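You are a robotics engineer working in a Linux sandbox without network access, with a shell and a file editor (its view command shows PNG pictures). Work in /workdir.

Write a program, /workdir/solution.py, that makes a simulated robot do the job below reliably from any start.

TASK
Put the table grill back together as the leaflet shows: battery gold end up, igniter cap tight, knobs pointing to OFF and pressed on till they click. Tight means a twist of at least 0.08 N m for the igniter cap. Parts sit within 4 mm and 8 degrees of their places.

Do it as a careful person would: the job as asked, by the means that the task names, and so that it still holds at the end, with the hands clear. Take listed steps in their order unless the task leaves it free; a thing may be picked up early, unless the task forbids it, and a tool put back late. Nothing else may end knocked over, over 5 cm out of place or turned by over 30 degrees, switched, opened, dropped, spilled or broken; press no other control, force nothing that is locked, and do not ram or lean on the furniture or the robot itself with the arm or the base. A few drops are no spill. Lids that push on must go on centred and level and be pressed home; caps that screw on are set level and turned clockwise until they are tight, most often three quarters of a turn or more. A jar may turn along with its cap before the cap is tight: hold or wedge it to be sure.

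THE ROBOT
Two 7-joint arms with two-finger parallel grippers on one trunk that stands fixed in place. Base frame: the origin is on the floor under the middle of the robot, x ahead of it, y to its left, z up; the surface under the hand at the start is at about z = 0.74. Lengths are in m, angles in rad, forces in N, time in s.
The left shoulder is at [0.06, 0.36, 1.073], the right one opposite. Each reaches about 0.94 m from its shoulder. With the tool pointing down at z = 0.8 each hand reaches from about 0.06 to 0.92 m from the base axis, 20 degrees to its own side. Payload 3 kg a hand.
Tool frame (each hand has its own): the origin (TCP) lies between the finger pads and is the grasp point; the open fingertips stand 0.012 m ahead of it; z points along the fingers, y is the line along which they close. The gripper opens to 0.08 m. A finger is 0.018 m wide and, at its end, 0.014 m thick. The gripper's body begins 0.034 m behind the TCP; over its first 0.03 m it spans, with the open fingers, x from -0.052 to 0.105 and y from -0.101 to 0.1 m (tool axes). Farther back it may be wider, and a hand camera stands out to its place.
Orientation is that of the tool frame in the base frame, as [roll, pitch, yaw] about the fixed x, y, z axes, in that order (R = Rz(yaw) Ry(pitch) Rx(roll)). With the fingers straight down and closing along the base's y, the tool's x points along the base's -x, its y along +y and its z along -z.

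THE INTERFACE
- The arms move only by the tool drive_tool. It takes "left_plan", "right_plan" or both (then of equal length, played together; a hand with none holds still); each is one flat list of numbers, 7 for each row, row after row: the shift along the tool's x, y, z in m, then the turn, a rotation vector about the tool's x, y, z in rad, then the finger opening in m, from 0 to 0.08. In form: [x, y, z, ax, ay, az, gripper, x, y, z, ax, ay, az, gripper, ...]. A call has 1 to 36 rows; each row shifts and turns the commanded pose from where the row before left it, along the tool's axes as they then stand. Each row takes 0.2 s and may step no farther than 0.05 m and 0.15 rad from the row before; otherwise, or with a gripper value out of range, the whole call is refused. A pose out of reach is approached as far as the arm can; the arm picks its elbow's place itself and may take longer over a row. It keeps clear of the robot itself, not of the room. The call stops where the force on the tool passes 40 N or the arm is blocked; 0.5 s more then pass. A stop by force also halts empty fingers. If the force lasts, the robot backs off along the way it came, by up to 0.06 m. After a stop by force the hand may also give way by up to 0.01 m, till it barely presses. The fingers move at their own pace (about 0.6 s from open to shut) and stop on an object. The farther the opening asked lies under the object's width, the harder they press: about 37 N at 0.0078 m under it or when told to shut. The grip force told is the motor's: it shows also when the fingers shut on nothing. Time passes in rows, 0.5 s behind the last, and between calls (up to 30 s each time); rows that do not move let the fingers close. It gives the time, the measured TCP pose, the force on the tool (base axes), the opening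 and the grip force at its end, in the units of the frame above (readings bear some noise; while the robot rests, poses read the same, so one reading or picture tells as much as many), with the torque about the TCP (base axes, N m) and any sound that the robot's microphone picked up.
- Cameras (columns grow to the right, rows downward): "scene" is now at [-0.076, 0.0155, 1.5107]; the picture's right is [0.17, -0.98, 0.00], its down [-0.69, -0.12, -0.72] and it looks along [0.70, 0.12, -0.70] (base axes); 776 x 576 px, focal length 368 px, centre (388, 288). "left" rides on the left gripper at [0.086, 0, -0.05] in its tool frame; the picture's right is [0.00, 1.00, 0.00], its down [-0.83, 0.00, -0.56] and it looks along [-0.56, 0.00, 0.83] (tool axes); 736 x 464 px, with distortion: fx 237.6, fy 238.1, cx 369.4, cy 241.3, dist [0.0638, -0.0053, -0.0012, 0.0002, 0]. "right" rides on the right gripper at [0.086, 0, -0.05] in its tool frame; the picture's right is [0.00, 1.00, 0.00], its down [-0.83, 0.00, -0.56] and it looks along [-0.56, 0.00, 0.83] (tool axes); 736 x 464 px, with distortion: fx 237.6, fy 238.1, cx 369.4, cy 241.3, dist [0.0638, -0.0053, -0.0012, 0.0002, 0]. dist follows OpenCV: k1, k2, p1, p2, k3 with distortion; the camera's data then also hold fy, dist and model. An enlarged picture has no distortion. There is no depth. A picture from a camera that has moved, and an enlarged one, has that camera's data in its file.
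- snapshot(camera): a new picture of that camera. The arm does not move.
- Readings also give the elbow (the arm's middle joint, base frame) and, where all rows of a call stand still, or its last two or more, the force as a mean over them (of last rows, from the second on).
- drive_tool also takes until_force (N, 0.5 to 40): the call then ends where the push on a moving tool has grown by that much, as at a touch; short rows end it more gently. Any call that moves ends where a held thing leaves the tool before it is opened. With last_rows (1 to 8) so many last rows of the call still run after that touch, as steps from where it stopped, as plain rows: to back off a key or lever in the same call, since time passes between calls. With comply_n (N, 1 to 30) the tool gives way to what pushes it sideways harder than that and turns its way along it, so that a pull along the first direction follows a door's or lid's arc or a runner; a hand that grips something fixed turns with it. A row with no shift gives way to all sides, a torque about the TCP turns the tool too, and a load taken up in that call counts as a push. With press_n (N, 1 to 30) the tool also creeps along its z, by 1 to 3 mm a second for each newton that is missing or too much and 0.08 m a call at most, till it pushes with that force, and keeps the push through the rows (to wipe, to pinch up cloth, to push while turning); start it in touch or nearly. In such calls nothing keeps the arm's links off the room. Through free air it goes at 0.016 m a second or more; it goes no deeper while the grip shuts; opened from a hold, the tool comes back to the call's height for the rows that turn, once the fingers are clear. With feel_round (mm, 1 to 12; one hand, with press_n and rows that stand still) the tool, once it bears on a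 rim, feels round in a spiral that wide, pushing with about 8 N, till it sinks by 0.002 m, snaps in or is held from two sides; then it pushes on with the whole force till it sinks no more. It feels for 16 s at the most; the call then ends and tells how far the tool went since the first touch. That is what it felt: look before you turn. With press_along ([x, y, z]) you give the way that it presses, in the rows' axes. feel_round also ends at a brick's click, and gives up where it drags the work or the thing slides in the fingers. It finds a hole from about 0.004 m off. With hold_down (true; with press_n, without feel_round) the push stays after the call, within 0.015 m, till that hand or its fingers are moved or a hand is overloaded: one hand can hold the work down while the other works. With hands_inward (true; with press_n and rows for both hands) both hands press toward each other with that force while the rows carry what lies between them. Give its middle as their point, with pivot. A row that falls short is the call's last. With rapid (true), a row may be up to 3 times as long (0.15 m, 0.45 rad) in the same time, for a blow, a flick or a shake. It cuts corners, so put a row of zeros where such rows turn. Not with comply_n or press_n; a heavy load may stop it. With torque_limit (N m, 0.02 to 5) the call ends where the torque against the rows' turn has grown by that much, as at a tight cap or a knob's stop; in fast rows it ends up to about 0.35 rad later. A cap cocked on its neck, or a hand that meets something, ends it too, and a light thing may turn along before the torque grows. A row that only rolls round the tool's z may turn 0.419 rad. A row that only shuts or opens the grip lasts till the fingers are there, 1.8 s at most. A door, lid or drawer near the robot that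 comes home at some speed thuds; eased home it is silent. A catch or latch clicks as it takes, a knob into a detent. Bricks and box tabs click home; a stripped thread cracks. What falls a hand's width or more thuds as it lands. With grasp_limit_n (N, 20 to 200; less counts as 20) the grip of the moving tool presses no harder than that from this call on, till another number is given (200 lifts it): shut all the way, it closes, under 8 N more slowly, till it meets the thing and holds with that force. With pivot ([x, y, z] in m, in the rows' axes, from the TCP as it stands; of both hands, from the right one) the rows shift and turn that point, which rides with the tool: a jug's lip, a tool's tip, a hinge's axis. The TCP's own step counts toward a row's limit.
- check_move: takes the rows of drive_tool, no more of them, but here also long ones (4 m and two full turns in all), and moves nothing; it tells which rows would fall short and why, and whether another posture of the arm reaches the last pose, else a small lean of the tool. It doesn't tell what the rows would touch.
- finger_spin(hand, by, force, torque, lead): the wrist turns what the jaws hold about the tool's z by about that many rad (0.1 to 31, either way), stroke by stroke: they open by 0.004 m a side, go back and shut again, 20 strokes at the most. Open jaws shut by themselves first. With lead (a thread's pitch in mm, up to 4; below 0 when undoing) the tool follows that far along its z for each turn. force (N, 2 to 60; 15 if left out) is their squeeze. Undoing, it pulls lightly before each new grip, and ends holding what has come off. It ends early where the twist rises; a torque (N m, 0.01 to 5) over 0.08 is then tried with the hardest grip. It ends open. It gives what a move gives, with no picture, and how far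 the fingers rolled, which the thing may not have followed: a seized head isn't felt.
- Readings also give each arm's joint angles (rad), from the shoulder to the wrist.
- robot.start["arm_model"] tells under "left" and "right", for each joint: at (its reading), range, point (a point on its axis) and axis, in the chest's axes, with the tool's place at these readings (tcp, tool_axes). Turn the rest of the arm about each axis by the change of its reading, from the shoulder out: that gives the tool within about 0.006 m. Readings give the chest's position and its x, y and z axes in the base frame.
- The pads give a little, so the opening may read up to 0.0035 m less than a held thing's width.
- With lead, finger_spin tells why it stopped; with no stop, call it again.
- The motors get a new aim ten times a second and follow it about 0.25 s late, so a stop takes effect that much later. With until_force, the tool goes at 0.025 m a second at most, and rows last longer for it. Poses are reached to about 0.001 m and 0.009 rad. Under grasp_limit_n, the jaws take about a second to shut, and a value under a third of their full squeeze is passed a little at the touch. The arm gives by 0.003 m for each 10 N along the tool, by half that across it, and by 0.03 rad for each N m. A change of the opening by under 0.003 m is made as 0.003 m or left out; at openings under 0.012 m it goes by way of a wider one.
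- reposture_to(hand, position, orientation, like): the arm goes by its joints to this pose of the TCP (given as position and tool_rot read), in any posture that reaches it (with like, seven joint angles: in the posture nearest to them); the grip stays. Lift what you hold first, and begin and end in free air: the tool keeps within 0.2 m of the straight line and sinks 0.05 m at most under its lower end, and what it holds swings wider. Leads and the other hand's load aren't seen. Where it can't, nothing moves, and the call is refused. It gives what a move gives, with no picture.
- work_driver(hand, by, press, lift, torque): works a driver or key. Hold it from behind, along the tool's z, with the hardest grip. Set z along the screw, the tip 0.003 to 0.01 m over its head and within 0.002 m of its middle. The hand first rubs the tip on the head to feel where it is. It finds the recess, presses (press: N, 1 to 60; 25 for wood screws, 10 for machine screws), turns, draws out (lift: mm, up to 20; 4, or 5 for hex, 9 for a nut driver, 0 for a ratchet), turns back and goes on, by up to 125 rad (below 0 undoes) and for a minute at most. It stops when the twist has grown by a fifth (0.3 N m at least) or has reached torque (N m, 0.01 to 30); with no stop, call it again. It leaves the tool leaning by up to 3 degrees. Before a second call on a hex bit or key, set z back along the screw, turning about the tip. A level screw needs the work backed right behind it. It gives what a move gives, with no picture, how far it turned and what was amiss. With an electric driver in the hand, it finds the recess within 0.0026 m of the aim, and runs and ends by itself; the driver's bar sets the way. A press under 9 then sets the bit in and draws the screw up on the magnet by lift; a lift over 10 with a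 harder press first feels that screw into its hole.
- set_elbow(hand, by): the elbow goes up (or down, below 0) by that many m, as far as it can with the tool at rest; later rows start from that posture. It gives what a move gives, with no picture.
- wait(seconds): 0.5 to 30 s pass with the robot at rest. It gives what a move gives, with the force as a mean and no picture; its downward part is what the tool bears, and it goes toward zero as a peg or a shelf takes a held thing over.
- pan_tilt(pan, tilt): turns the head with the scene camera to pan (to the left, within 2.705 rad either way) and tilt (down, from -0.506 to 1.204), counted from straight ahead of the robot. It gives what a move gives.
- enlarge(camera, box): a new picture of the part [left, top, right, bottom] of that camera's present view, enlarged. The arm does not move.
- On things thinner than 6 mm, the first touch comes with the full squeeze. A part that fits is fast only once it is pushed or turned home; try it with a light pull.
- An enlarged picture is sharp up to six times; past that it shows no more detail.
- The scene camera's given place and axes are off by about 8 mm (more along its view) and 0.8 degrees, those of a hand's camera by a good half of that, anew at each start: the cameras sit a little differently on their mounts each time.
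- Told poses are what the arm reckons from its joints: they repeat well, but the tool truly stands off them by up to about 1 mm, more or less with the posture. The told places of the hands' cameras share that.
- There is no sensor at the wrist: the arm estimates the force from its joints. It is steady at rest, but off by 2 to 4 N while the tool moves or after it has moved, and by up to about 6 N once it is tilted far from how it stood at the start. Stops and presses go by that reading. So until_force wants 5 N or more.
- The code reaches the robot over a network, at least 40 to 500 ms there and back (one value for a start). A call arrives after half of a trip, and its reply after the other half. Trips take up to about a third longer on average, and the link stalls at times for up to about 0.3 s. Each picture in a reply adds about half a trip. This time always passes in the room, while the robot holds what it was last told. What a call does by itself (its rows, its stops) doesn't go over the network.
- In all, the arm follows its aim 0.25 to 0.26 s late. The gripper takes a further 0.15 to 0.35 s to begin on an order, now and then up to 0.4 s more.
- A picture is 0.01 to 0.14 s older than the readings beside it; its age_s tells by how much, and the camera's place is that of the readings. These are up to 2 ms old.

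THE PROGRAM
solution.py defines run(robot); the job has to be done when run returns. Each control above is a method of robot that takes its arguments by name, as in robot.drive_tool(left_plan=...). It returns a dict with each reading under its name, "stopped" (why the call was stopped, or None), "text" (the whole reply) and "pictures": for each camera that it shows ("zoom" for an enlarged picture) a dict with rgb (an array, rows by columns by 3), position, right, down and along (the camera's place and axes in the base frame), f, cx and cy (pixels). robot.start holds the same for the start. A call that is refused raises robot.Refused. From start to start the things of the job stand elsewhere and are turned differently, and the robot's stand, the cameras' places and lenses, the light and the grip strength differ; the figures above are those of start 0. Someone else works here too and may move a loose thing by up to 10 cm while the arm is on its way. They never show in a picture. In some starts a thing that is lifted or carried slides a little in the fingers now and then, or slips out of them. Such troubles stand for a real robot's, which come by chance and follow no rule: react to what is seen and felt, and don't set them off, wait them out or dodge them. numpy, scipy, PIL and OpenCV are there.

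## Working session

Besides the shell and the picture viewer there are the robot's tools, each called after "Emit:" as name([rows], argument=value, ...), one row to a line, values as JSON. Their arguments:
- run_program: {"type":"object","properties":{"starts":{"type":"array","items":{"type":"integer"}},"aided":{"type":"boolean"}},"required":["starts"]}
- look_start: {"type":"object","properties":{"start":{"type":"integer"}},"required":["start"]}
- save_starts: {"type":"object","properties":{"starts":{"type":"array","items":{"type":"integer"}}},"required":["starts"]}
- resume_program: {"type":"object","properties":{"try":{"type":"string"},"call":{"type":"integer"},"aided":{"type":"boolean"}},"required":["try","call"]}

Start 0 reads:
time: 0.0
left_position: [0.5564, 0.304, 1.0732]
left_tool_rot: [-3.142, 0.0, 3.142]
left_force: [0.0, 0.0, 0.0]
left_torque: [0.0, 0.0, 0.0]
left_gripper_width: 0.08
left_gripper_force: 0.1
left_joint angles: [0.049, -0.143, 0.061, 2.229, 0.01, 1.056, 0.105]
left_elbow: [0.0961, 0.353, 1.3981]
right_position: [0.6275, -0.1481, 1.0502]
right_tool_rot: [3.142, 0.0, -3.141]
right_force: [0.0, 0.0, 0.0]
right_torque: [0.0, 0.0, 0.0]
right_gripper_width: 0.08
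right_gripper_force: 0.1
right_joint angles: [0.291, 0.192, 0.072, 1.876, -0.016, 1.075, 0.368]
right_elbow: [0.1929, -0.314, 1.3681]
chest position: [0.0, 0.0001, 1.073]
chest axes: [[1.0, 0.0, 0.0], [0.0, 1.0, 0.0], [0.0, 0.0, 1.0]]
head pan, tilt: [0.175, 0.773]
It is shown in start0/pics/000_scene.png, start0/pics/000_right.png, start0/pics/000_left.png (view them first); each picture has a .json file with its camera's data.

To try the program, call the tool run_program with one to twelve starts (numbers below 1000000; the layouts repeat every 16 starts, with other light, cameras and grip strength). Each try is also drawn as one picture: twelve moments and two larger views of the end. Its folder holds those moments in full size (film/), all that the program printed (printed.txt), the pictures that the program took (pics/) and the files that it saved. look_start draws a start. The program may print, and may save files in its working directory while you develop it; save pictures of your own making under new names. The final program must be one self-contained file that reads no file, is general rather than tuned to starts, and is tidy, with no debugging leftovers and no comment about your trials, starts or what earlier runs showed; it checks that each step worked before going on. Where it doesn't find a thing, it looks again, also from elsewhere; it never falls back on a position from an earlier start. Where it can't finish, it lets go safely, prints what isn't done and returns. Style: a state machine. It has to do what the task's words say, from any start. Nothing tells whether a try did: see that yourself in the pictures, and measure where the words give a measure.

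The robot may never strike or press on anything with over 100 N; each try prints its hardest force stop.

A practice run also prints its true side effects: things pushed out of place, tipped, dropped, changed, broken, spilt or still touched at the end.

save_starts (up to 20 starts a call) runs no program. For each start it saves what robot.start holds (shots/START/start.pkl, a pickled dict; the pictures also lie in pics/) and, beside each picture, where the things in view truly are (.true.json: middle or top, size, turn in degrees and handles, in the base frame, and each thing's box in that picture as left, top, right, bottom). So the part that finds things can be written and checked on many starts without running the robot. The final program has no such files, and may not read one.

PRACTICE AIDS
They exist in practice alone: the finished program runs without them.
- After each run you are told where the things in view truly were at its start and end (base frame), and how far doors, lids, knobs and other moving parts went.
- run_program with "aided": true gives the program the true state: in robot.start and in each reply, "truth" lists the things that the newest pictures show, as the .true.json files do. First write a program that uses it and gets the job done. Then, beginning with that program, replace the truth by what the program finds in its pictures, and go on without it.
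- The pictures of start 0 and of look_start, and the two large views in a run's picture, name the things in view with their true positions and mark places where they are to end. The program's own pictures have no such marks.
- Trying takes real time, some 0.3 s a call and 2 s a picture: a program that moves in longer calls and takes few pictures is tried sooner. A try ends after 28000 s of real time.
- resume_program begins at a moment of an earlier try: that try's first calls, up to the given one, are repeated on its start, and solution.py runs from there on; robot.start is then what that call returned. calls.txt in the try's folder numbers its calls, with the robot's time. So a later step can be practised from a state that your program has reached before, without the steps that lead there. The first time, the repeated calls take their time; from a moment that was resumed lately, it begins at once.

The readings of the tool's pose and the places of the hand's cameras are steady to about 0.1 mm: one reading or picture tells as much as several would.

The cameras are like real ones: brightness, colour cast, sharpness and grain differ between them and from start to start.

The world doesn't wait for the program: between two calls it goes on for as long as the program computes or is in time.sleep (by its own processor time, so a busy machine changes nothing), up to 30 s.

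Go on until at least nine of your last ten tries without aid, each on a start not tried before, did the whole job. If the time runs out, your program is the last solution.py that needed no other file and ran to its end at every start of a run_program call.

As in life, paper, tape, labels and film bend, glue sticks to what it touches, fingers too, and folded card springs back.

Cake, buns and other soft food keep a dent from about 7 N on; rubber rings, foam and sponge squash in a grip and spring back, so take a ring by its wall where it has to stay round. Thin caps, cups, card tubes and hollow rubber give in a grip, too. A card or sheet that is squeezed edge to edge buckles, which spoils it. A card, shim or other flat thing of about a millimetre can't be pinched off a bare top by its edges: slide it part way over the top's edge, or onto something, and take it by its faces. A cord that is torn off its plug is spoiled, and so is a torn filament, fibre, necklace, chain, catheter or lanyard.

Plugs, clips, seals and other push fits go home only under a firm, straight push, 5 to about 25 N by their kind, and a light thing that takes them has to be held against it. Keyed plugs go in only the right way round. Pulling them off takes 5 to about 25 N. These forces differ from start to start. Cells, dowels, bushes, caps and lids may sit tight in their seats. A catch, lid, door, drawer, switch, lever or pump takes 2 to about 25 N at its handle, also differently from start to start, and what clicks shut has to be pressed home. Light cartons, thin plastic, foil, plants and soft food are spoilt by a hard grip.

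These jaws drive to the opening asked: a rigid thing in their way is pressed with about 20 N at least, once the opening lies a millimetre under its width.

```bash
cd /workdir; ls -laR . | head -50; cat start0/pics/*.json; nproc; free -g; python3 -c "import cv2, scipy, numpy, PIL; print(cv2.__version__, scipy.__version__, numpy.__version__, PIL.__version__)"; python3 --version
```

```text
.:
total 16
drwxr-xr-x  4 agent agent 4096 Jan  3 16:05 .
drwxr-xr-x 22 root  root  4096 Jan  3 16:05 ..
drwxr-xr-x  2 agent agent 4096 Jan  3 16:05 pics
drwxr-xr-x  3 agent agent 4096 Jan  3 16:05 start0

./pics:
total 8
drwxr-xr-x 2 agent agent 4096 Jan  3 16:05 .
drwxr-xr-x 4 agent agent 4096 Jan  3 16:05 ..

./start0:
total 12
drwxr-xr-x 3 agent agent 4096 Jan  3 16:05 .
drwxr-xr-x 4 agent agent 4096 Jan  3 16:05 ..
drwxr-xr-x 2 agent agent 4096 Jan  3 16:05 pics

./start0/pics:
total 1580
drwxr-xr-x 2 agent agent   4096 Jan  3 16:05 .
drwxr-xr-x 3 agent agent   4096 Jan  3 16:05 ..
-rw-r--r-- 1 agent agent    270 Jan  1  1970 000_left.json
-rw-r--r-- 1 agent agent 488324 Jan  1  1970 000_left.png
-rw-r--r-- 1 agent agent    274 Jan  1  1970 000_right.json
-rw-r--r-- 1 agent agent 489393 Jan  1  1970 000_right.png
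-rw-r--r-- 1 agent agent    196 Jan  1  1970 000_scene.json
-rw-r--r-- 1 agent agent 611589 Jan  1  1970 000_scene.png
{"position": [0.4723, 0.3049, 1.1249], "right": [0.0007, 1.0, 0.0004], "down": [0.8265, -0.0009, 0.563], "along": [0.563, -0.0, -0.8265], "f": 237.6, "cx": 369.4, "cy": 241.3, "fy": 238.1, "dist": [0.0638, -0.0053, -0.0012, 0.0002, 0], "model": "radial", "age_s": 0.035}{"position": [0.5422, -0.1487, 1.101], "right": [0.0007, 1.0, 0.0006], "down": [0.8268, -0.0009, 0.5625], "along": [0.5625, 0.0001, -0.8268], "f": 237.6, "cx": 369.4, "cy": 241.3, "fy": 238.1, "dist": [0.0638, -0.0053, -0.0012, 0.0002, 0], "model": "radial", "age_s": 0.026}{"position": [-0.076, 0.0155, 1.5107], "right": [0.1733, -0.9849, 0.0], "down": [-0.6879, -0.121, -0.7157], "along": [0.7048, 0.124, -0.6984], "f": 368.5, "cx": 388.0, "cy": 288.0, "age_s": 0.032}2
               total        used        free      shared  buff/cache   available
Mem:               3           0           3           0           0           3
Swap:              0           0           0
4.12.0 1.16.1 2.3.5 12.3.0
Python 3.13.15
```

View /workdir/start0/pics/000_scene.png

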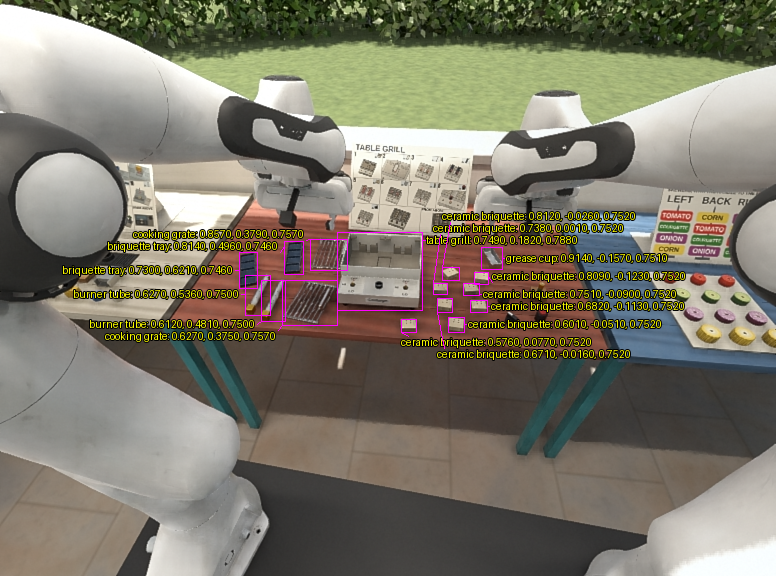

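View /workdir/start0/pics/000_right.png

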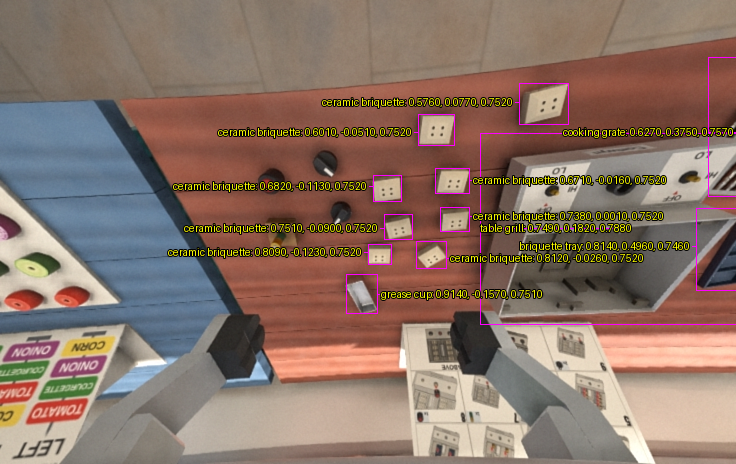

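View /workdir/start0/pics/000_left.png

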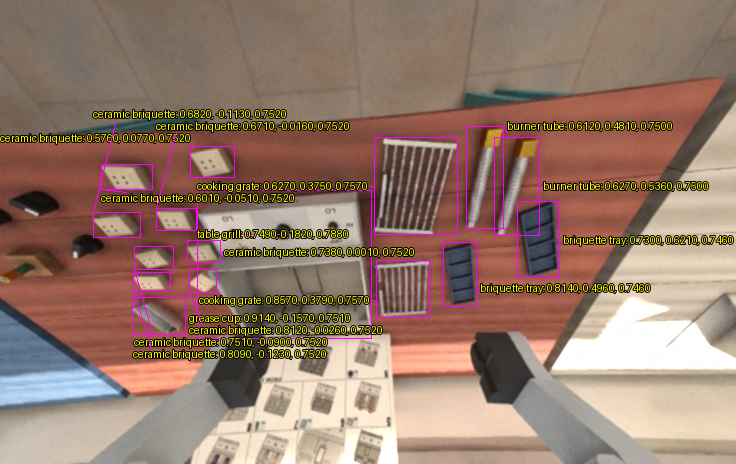

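Emit:
save_starts(starts=[0,1,2,3,4,5,6,7,8,9,10,11,12,13,14,15])

```text
shots/0: start.pkl, pics/000_scene.true.json, pics/000_right.true.json, pics/000_left.true.json
shots/1: start.pkl, pics/000_scene.true.json, pics/000_right.true.json, pics/000_left.true.json
shots/2: start.pkl, pics/000_scene.true.json, pics/000_right.true.json, pics/000_left.true.json
shots/3: start.pkl, pics/000_scene.true.json, pics/000_right.true.json, pics/000_left.true.json
shots/4: start.pkl, pics/000_scene.true.json, pics/000_right.true.json, pics/000_left.true.json
shots/5: start.pkl, pics/000_scene.true.json, pics/000_right.true.json, pics/000_left.true.json
shots/6: start.pkl, pics/000_scene.true.json, pics/000_right.true.json, pics/000_left.true.json
shots/7: start.pkl, pics/000_scene.true.json, pics/000_right.true.json, pics/000_left.true.json
shots/8: start.pkl, pics/000_scene.true.json, pics/000_right.true.json, pics/000_left.true.json
shots/9: start.pkl, pics/000_scene.true.json, pics/000_right.true.json, pics/000_left.true.json
shots/10: start.pkl, pics/000_scene.true.json, pics/000_right.true.json, pics/000_left.true.json
shots/11: start.pkl, pics/000_scene.true.json, pics/000_right.true.json, pics/000_left.true.json
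shots/12: start.pkl, pics/000_scene.true.json, pics/000_right.true.json, pics/000_left.true.json
shots/13: start.pkl, pics/000_scene.true.json, pics/000_right.true.json, pics/000_left.true.json
shots/14: start.pkl, pics/000_scene.true.json, pics/000_right.true.json, pics/000_left.true.json
shots/15: start.pkl, pics/000_scene.true.json, pics/000_right.true.json, pics/000_left.true.json
```

```bash
cd /workdir; cat > solution.py <<'EOF'
import numpy as np
from PIL import Image
def run(robot):
    print(robot.start.keys())
    for k,v in robot.start.items():
        if k not in ('pictures',): print(k, v)
    r = robot.enlarge(camera='scene', box=[345,138,480,238])
    print(r['text'])
    print({k:v for k,v in r['pictures']['zoom'].items() if k!='rgb'}, r['pictures']['zoom']['rgb'].shape)
    r = robot.enlarge(camera='scene', box=[320,222,450,320])
    r = robot.enlarge(camera='scene', box=[225,230,355,330])
    r = robot.enlarge(camera='scene', box=[430,235,570,340])
EOF
```

```text
(no output)
```

Emit:
run_program(starts=[0], aided=true)

```text
start 0: the program ran to its end; ended at 0 s after 4 calls; force stops 0; side effects: none; picture: runs/002_start0/film.png
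truly, at the start (base frame, m): table grill middle [0.749, 0.182, 0.788], turned -85.0 degrees; grease cup middle [0.914, -0.157, 0.751], turned -71.0 degrees; burner tube middle [0.612, 0.481, 0.75], turned -87.0 degrees; briquette tray middle [0.814, 0.496, 0.746], turned -74.0 degrees; cooking grate middle [0.627, 0.375, 0.757], turned -95.0 degrees; ceramic briquette middle [0.601, -0.051, 0.752], turned -91.0 degrees; ceramic briquette middle [0.576, 0.077, 0.752], turned -79.0 degrees; ceramic briquette middle [0.738, 0.001, 0.752], turned -84.0 degrees; ceramic briquette middle [0.812, -0.026, 0.752], turned -52.0 degrees; burner tube middle [0.627, 0.536, 0.75], turned -86.0 degrees; briquette tray middle [0.73, 0.621, 0.746], turned -64.0 degrees; cooking grate middle [0.857, 0.379, 0.757], turned -85.0 degrees; ceramic briquette middle [0.671, -0.016, 0.752], turned -91.0 degrees; ceramic briquette middle [0.682, -0.113, 0.752], turned -83.0 degrees; ceramic briquette middle [0.751, -0.09, 0.752], turned -76.0 degrees; ceramic briquette middle [0.809, -0.123, 0.752], turned -91.0 degrees
truly, at the end (base frame, m): table grill middle [0.749, 0.182, 0.788], turned -85.0 degrees; grease cup middle [0.914, -0.157, 0.751], turned -71.0 degrees; burner tube middle [0.612, 0.481, 0.75], turned -87.0 degrees; briquette tray middle [0.814, 0.496, 0.746], turned -74.0 degrees; cooking grate middle [0.627, 0.375, 0.757], turned -95.0 degrees; ceramic briquette middle [0.601, -0.051, 0.752], turned -91.0 degrees; ceramic briquette middle [0.576, 0.077, 0.752], turned -79.0 degrees; ceramic briquette middle [0.738, 0.001, 0.752], turned -84.0 degrees; ceramic briquette middle [0.812, -0.026, 0.752], turned -52.0 degrees; burner tube middle [0.627, 0.536, 0.75],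 turned -86.0 degrees; briquette tray middle [0.73, 0.621, 0.746], turned -64.0 degrees; cooking grate middle [0.857, 0.379, 0.757], turned -85.0 degrees; ceramic briquette middle [0.671, -0.016, 0.752], turned -91.0 degrees; ceramic briquette middle [0.682, -0.113, 0.752], turned -83.0 degrees; ceramic briquette middle [0.751, -0.09, 0.752], turned -76.0 degrees; ceramic briquette middle [0.809, -0.123, 0.752], turned -91.0 degrees
 -85.0, 'tilt': 0, 'foot_top_z': [0.74, 0.774]}, {'name': 'ceramic briquette', 'centre': [0.671, -0.016, 0.752], 'size': [0.041, 0.033, 0.024], 'yaw': -91.0, 'tilt': 0, 'foot_top_z': [0.74, 0.764]}, {'name': 'ceramic briquette', 'centre': [0.682, -0.113, 0.752], 'size': [0.041, 0.033, 0.024], 'yaw': -83.0, 'tilt': 0, 'foot_top_z': [0.74, 0.764]}, {'name': 'ceramic briquette', 'centre': [0.751, -0.09, 0.752], 'size': [0.041, 0.033, 0.024], 'yaw': -76.0, 'tilt': 0, 'foot_top_z': [0.74, 0.764]}, {'name': 'ceramic briquette', 'centre': [0.809, -0.123, 0.752], 'size': [0.041, 0.033, 0.024], 'yaw': -91.0, 'tilt': 0, 'foot_top_z': [0.74, 0.764]}]
arm_model {'left': {'at': [0.04887, -0.14294, 0.06109, 2.22844, 0.0103, 1.05558, 0.1042], 'range': [[-2.86234, 2.86234], [-1.72788, 1.72788], [-2.86234, 2.86234], [0.10472, 3.03687], [-2.86234, 2.86234], [-0.57596, 3.12414], [-3.64774, 2.07694]], 'point': [[0.06, 0.36, 0.0], [0.06, 0.36, 0.0], [0.015, 0.3622, 0.3128], [0.0962, 0.3532, 0.3245], [0.4689, 0.3133, 0.2072], [0.4689, 0.3133, 0.2072], [0.5564, 0.3041, 0.1002]], 'axis': [[0.0, 0.0, -1.0], [0.0488, 0.9988, 0.0], [0.1423, -0.007, -0.9898], [0.1091, 0.994, 0.0087], [-0.8656, 0.0907, 0.4925], [0.1041, 0.9946, -0.0003], [-0.0002, 0.0003, 1.0]], 'slides': [False, False, False, False, False, False, False], 'tcp': [0.5565, 0.3041, 0.0002], 'tool_axes': [[-1.0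, 0.0, -0.0002], [0.0, 1.0, -0.0003], [0.0002, -0.0003, -1.0]]}, 'right': {'at': [0.2906, 0.19111, 0.07121, 1.87675, -0.01536, 1.07425, 0.36792], 'range': [[-2.86234, 2.86234], [-1.72788, 1.72788], [-2.86234, 2.86234], [0.10472, 3.03687], [-2.86234, 2.86234], [-0.57596, 3.12414], [-3.64774, 2.07694]], 'point': [[0.06, -0.36, 0.0], [0.06, -0.36, 0.0], [0.1175, -0.3428, 0.3102], [0.1933, -0.314, 0.2946], [0.5454, -0.1796, 0.1842], [0.5454, -0.1796, 0.1842], [0.6275, -0.148, 0.0772]], 'axis': [[0.0, 0.0, 1.0], [-0.2866, 0.9581, 0.0], [0.1821, 0.0545, 0.9818], [-0.3528, 0.9356, 0.0135], [0.8204, 0.3162, -0.4765], [-0.3596, 0.9331, 0.0], [-0.0001, 0.0, -1.0]], 'slides': [False, False, False, False, False, False, False], 'tcp': [0.6275, -0.148, -0.0228], 'tool_axes': [[-1.0, 0.0, 0.0001], [0.0, 1.0, 0.0], [-0.0001, 0.0, -1.0]]}}
5.75 times; it has an f, cx and cy of its own
{'position': array([-0.076 ,  0.0155,  1.5107]), 'right': array([ 0.1733, -0.9849,  0.    ]), 'down': array([-0.6879, -0.121 , -0.7157]), 'along': array([ 0.7048,  0.124 , -0.6984]), 'f': 2118.0, 'cx': 247.2, 'cy': 862.8, 'age_s': 0.036} (576, 776, 3)
```

```bash
cd /workdir; ls -R runs | head -50; cat runs/002_start0/calls.txt; head -c 6000 runs/002_start0/printed.txt; echo; cat shots/0/pics/000_right.true.json
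```

```text
runs:
002_start0

runs/002_start0:
calls.txt
film
film.png
pics
printed.txt
solution.py

runs/002_start0/film:
00_0s.png
01_0s.png
02_0s.png
03_0s.png
04_0s.png
05_0s.png
06_0s.png
07_0s.png
08_0s.png
09_0s.png
10_0s.png
11_0s.png

runs/002_start0/pics:
000_left.json
000_left.png
000_right.json
000_right.png
000_scene.json
000_scene.png
001_zoom.json
001_zoom.png
002_zoom.json
002_zoom.png
003_zoom.json
003_zoom.png
004_zoom.json
004_zoom.png
1 0.1 s enlarge
2 0.1 s enlarge
3 0.2 s enlarge
4 0.3 s enlarge
dict_keys(['stopped', 'text', 'time', 'left_position', 'left_tool_rot', 'left_force', 'left_torque', 'left_gripper_width', 'left_gripper_force', 'left_joint angles', 'left_elbow', 'right_position', 'right_tool_rot', 'right_force', 'right_torque', 'right_gripper_width', 'right_gripper_force', 'right_joint angles', 'right_elbow', 'chest position', 'chest axes', 'head pan, tilt', 'truth', 'pictures', 'arm_model'])
stopped None
text time: 0.0
left_position: [0.5564, 0.304, 1.0732]
left_tool_rot: [-3.142, 0.0, 3.142]
left_force: [0.0, 0.0, 0.0]
left_torque: [0.0, 0.0, 0.0]
left_gripper_width: 0.08
left_gripper_force: 0.1
left_joint angles: [0.049, -0.143, 0.061, 2.229, 0.01, 1.056, 0.105]
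left_elbow: [0.0961, 0.353, 1.3981]
right_position: [0.6275, -0.1481, 1.0502]
right_tool_rot: [3.142, 0.0, -3.141]
right_force: [0.0, 0.0, 0.0]
right_torque: [0.0, 0.0, 0.0]
right_gripper_width: 0.08
right_gripper_force: 0.1
right_joint angles: [0.291, 0.192, 0.072, 1.876, -0.016, 1.075, 0.368]
right_elbow: [0.1929, -0.314, 1.3681]
chest position: [0.0, 0.0001, 1.073]
chest axes: [[1.0, 0.0, 0.0], [0.0, 1.0, 0.0], [0.0, 0.0, 1.0]]
head pan, tilt: [0.175, 0.773]
time 0.0
left_position [0.5564, 0.304, 1.0732]
left_tool_rot [-3.142, 0.0, 3.142]
left_force [0.0, 0.0, 0.0]
left_torque [0.0, 0.0, 0.0]
left_gripper_width 0.08
left_gripper_force 0.1
left_joint angles [0.049, -0.143, 0.061, 2.229, 0.01, 1.056, 0.105]
left_elbow [0.0961, 0.353, 1.3981]
right_position [0.6275, -0.1481, 1.0502]
right_tool_rot [3.142, 0.0, -3.141]
right_force [0.0, 0.0, 0.0]
right_torque [0.0, 0.0, 0.0]
right_gripper_width 0.08
right_gripper_force 0.1
right_joint angles [0.291, 0.192, 0.072, 1.876, -0.016, 1.075, 0.368]
right_elbow [0.1929, -0.314, 1.3681]
chest position [0.0, 0.0001, 1.073]
chest axes [[1.0, 0.0, 0.0], [0.0, 1.0, 0.0], [0.0, 0.0, 1.0]]
head pan, tilt [0.175, 0.773]
truth [{'name': 'table grill', 'centre': [0.749, 0.182, 0.788], 'size': [0.232, 0.244, 0.097], 'yaw': -85.0, 'tilt': 0, 'foot_top_z': [0.74, 0.837]}, {'name': 'grease cup', 'centre': [0.914, -0.157, 0.751], 'size': [0.036, 0.09, 0.022], 'yaw': -71.0, 'tilt': 0, 'foot_top_z': [0.74, 0.762]}, {'name': 'burner tube', 'centre': [0.612, 0.481, 0.75], 'size': [0.02, 0.157, 0.021], 'yaw': -87.0, 'tilt': 0, 'foot_top_z': [0.74, 0.761]}, {'name': 'briquette tray', 'centre': [0.814, 0.496, 0.746], 'size': [0.05, 0.157, 0.012], 'yaw': -74.0, 'tilt': 0, 'foot_top_z': [0.74, 0.752]}, {'name': 'cooking grate', 'centre': [0.627, 0.375,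 0.757], 'size': [0.108, 0.157, 0.034], 'yaw': -95.0, 'tilt': 0, 'foot_top_z': [0.74, 0.774]}, {'name': 'ceramic briquette', 'centre': [0.601, -0.051, 0.752], 'size': [0.041, 0.033, 0.024], 'yaw': -91.0, 'tilt': 0, 'foot_top_z': [0.74, 0.764]}, {'name': 'ceramic briquette', 'centre': [0.576, 0.077, 0.752], 'size': [0.041, 0.033, 0.024], 'yaw': -79.0, 'tilt': 0, 'foot_top_z': [0.74, 0.764]}, {'name': 'ceramic briquette', 'centre': [0.738, 0.001, 0.752], 'size': [0.041, 0.033, 0.024], 'yaw': -84.0, 'tilt': 0, 'foot_top_z': [0.74, 0.764]}, {'name': 'ceramic briquette', 'centre': [0.812, -0.026, 0.752], 'size': [0.041, 0.033, 0.024], 'yaw': -52.0, 'tilt': 0, 'foot_top_z': [0.74, 0.764]}, {'name': 'burner tube', 'centre': [0.627, 0.536, 0.75], 'size': [0.02, 0.157, 0.021], 'yaw': -86.0, 'tilt': 0, 'foot_top_z': [0.74, 0.761]}, {'name': 'briquette tray', 'centre': [0.73, 0.621, 0.746], 'size': [0.05, 0.157, 0.012], 'yaw': -64.0, 'tilt': 0, 'foot_top_z': [0.74, 0.752]}, {'name': 'cooking grate', 'centre': [0.857, 0.379, 0.757], 'size': [0.108, 0.157, 0.034], 'yaw': -85.0, 'tilt': 0, 'foot_top_z': [0.74, 0.774]}, {'name': 'ceramic briquette', 'centre': [0.671, -0.016, 0.752], 'size': [0.041, 0.033, 0.024], 'yaw': -91.0, 'tilt': 0, 'foot_top_z': [0.74, 0.764]}, {'name': 'ceramic briquette', 'centre': [0.682, -0.113, 0.752], 'size': [0.041, 0.033, 0.024], 'yaw': -83.0, 'tilt': 0, 'foot_top_z': [0.74, 0.764]}, {'name': 'ceramic briquette', 'centre': [0.751, -0.09, 0.752], 'size': [0.041, 0.033, 0.024], 'yaw': -76.0, 'tilt': 0, 'foot_top_z': [0.74, 0.764]}, {'name': 'ceramic briquette', 'centre': [0.809, -0.123, 0.752], 'size': [0.041, 0.033, 0.024], 'yaw': -91.0, 'tilt': 0, 'foot_top_z': [0.74, 0.764]}]
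arm_model {'left': {'at': [0.04887, -0.14294, 0.06109, 2.22844, 0.0103, 1.05558, 0.1042], 'range': [[-2.86234, 2.86234], [-1.72788, 1.72788], [-2.86234, 2.86234], [0.10472, 3.03687], [-2.86234, 2.86234], [-0.57596, 3.12414], [-3.64774, 2.07694]], 'point': [[0.06, 0.36, 0.0], [0.06, 0.36, 0.0], [0.015, 0.3622, 0.3128], [0.0962, 0.3532, 0.3245], [0.4689, 0.3133, 0.2072], [0.4689, 0.3133, 0.2072], [0.5564, 0.3041, 0.1002]], 'axis': [[0.0, 0.0, -1.0], [0.0488, 0.9988, 0.0], [0.1423, -0.007, -0.9898], [0.1091, 0.994, 0.0087], [-0.8656, 0.0907, 0.4925], [0.1041, 0.9946, -0.0003], [-0.0002, 0.0003, 1.0]], 'slides': [False, False, False, False, False, False, False], 'tcp': [0.5565, 0.3041, 0.0002], 'tool_axes': [[-1.0, 0.0, -0.0002], [0.0, 1.0, -0.0003], [0.0002, -0.0003, -1.0]]}, 'right': {'at': [0.2906, 0.19111, 0.07121, 1.87675, -0.01536, 1.07425, 0.36792], 'range': [[-2.86234, 2.86234], [-1.72788, 1.72788], [-2.86234, 2.86234], [0.10472, 3.03687], [-2.86234, 2.86234], [-0.57596, 3.12414], [-3.64774, 2.07694]], 'point': [[0.06, -0.36, 0.0], [0.06, -0.36, 0.0], [0.1175, -0.3428, 0.3102], [0.1933, -0.314, 0.2946], [0.5454, -0.1796, 0.1842], [0.5454, -0.1796, 0.1842], [0.6275, -0.148, 0.0772]], 'axis': [[0.0, 0.0, 1.0], [-0.2866, 0.9581, 0.0], [0.1821, 0.0545, 0.9818], [-0.3528, 0.9356, 0.0135], [0.8204, 0.3162, -0.4765], [-0.3596, 0.9331, 0.0], [-0.0001, 0.0, -1.0]], 'slides': [False, False, False, False, False, False, False], 'tcp': [0.6275, -0.148, -0.0228], 'tool_axes': [[-1.0, 0.0, 0.0001], [0.0, 1.0, 0.0], [-0.0001, 0.0, -1.0]]}}
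5.75 times; it has an f, cx and cy of its own
{'position': array([-0.076 ,  0.0155,  1.5107]), 'right': array([ 0.1733, -0.9849,  0.    ]), 'down': array([-0.6879, -0.121 , -0.7157]), 'along': array([ 0.7048,  0.124 , -0.6984]), 'f
{"time_s": 0.0, "things": [{"name": "table grill", "centre": [0.749, 0.182, 0.788], "size": [0.232, 0.244, 0.097], "yaw": -85.0, "tilt": 0, "foot_top_z": [0.74, 0.837], "box": [480, 133, 750, 324]}, {"name": "grease cup", "centre": [0.914, -0.157, 0.751], "size": [0.036, 0.09, 0.022], "yaw": -71.0, "tilt": 0, "foot_top_z": [0.74, 0.762], "box": [346, 274, 377, 313]}, {"name": "burner tube", "centre": [0.612, 0.481, 0.75], "size": [0.02, 0.157, 0.021], "yaw": -87.0, "tilt": 0, "foot_top_z": [0.74, 0.761]}, {"name": "briquette tray", "centre": [0.814, 0.496, 0.746], "size": [0.05, 0.157, 0.012], "yaw": -74.0, "tilt": 0, "foot_top_z": [0.74, 0.752], "box": [696, 208, 779, 290]}, {"name": "cooking grate", "centre": [0.627, 0.375, 0.757], "size": [0.108, 0.157, 0.034], "yaw": -95.0, "tilt": 0, "foot_top_z": [0.74, 0.774], "box": [708, 57, 785, 196]}, {"name": "ceramic briquette", "centre": [0.601, -0.051, 0.752], "size": [0.041, 0.033, 0.024], "yaw": -91.0, "tilt": 0, "foot_top_z": [0.74, 0.764], "box": [418, 114, 454, 145]}, {"name": "ceramic briquette", "centre": [0.576, 0.077, 0.752], "size": [0.041, 0.033, 0.024], "yaw": -79.0, "tilt": 0, "foot_top_z": [0.74, 0.764], "box": [519, 83, 568, 124]}, {"name": "ceramic briquette", "centre": [0.738, 0.001, 0.752], "size": [0.041, 0.033, 0.024], "yaw": -84.0, "tilt": 0, "foot_top_z": [0.74, 0.764], "box": [440, 207, 469, 231]}, {"name": "ceramic briquette", "centre": [0.812, -0.026, 0.752], "size": [0.041, 0.033, 0.024], "yaw": -52.0, "tilt": 0, "foot_top_z": [0.74, 0.764], "box": [416, 241, 446, 268]},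 {"name": "burner tube", "centre": [0.627, 0.536, 0.75], "size": [0.02, 0.157, 0.021], "yaw": -86.0, "tilt": 0, "foot_top_z": [0.74, 0.761]}, {"name": "briquette tray", "centre": [0.73, 0.621, 0.746], "size": [0.05, 0.157, 0.012], "yaw": -64.0, "tilt": 0, "foot_top_z": [0.74, 0.752]}, {"name": "cooking grate", "centre": [0.857, 0.379, 0.757], "size": [0.108, 0.157, 0.034], "yaw": -85.0, "tilt": 0, "foot_top_z": [0.74, 0.774]}, {"name": "ceramic briquette", "centre": [0.671, -0.016, 0.752], "size": [0.041, 0.033, 0.024], "yaw": -91.0, "tilt": 0, "foot_top_z": [0.74, 0.764], "box": [435, 168, 469, 193]}, {"name": "ceramic briquette", "centre": [0.682, -0.113, 0.752], "size": [0.041, 0.033, 0.024], "yaw": -83.0, "tilt": 0, "foot_top_z": [0.74, 0.764], "box": [373, 175, 401, 201]}, {"name": "ceramic briquette", "centre": [0.751, -0.09, 0.752], "size": [0.041, 0.033, 0.024], "yaw": -76.0, "tilt": 0, "foot_top_z": [0.74, 0.764], "box": [384, 214, 412, 239]}, {"name": "ceramic briquette", "centre": [0.809, -0.123, 0.752], "size": [0.041, 0.033, 0.024], "yaw": -91.0, "tilt": 0, "foot_top_z": [0.74, 0.764], "box": [368, 244, 391, 264]}]}
```

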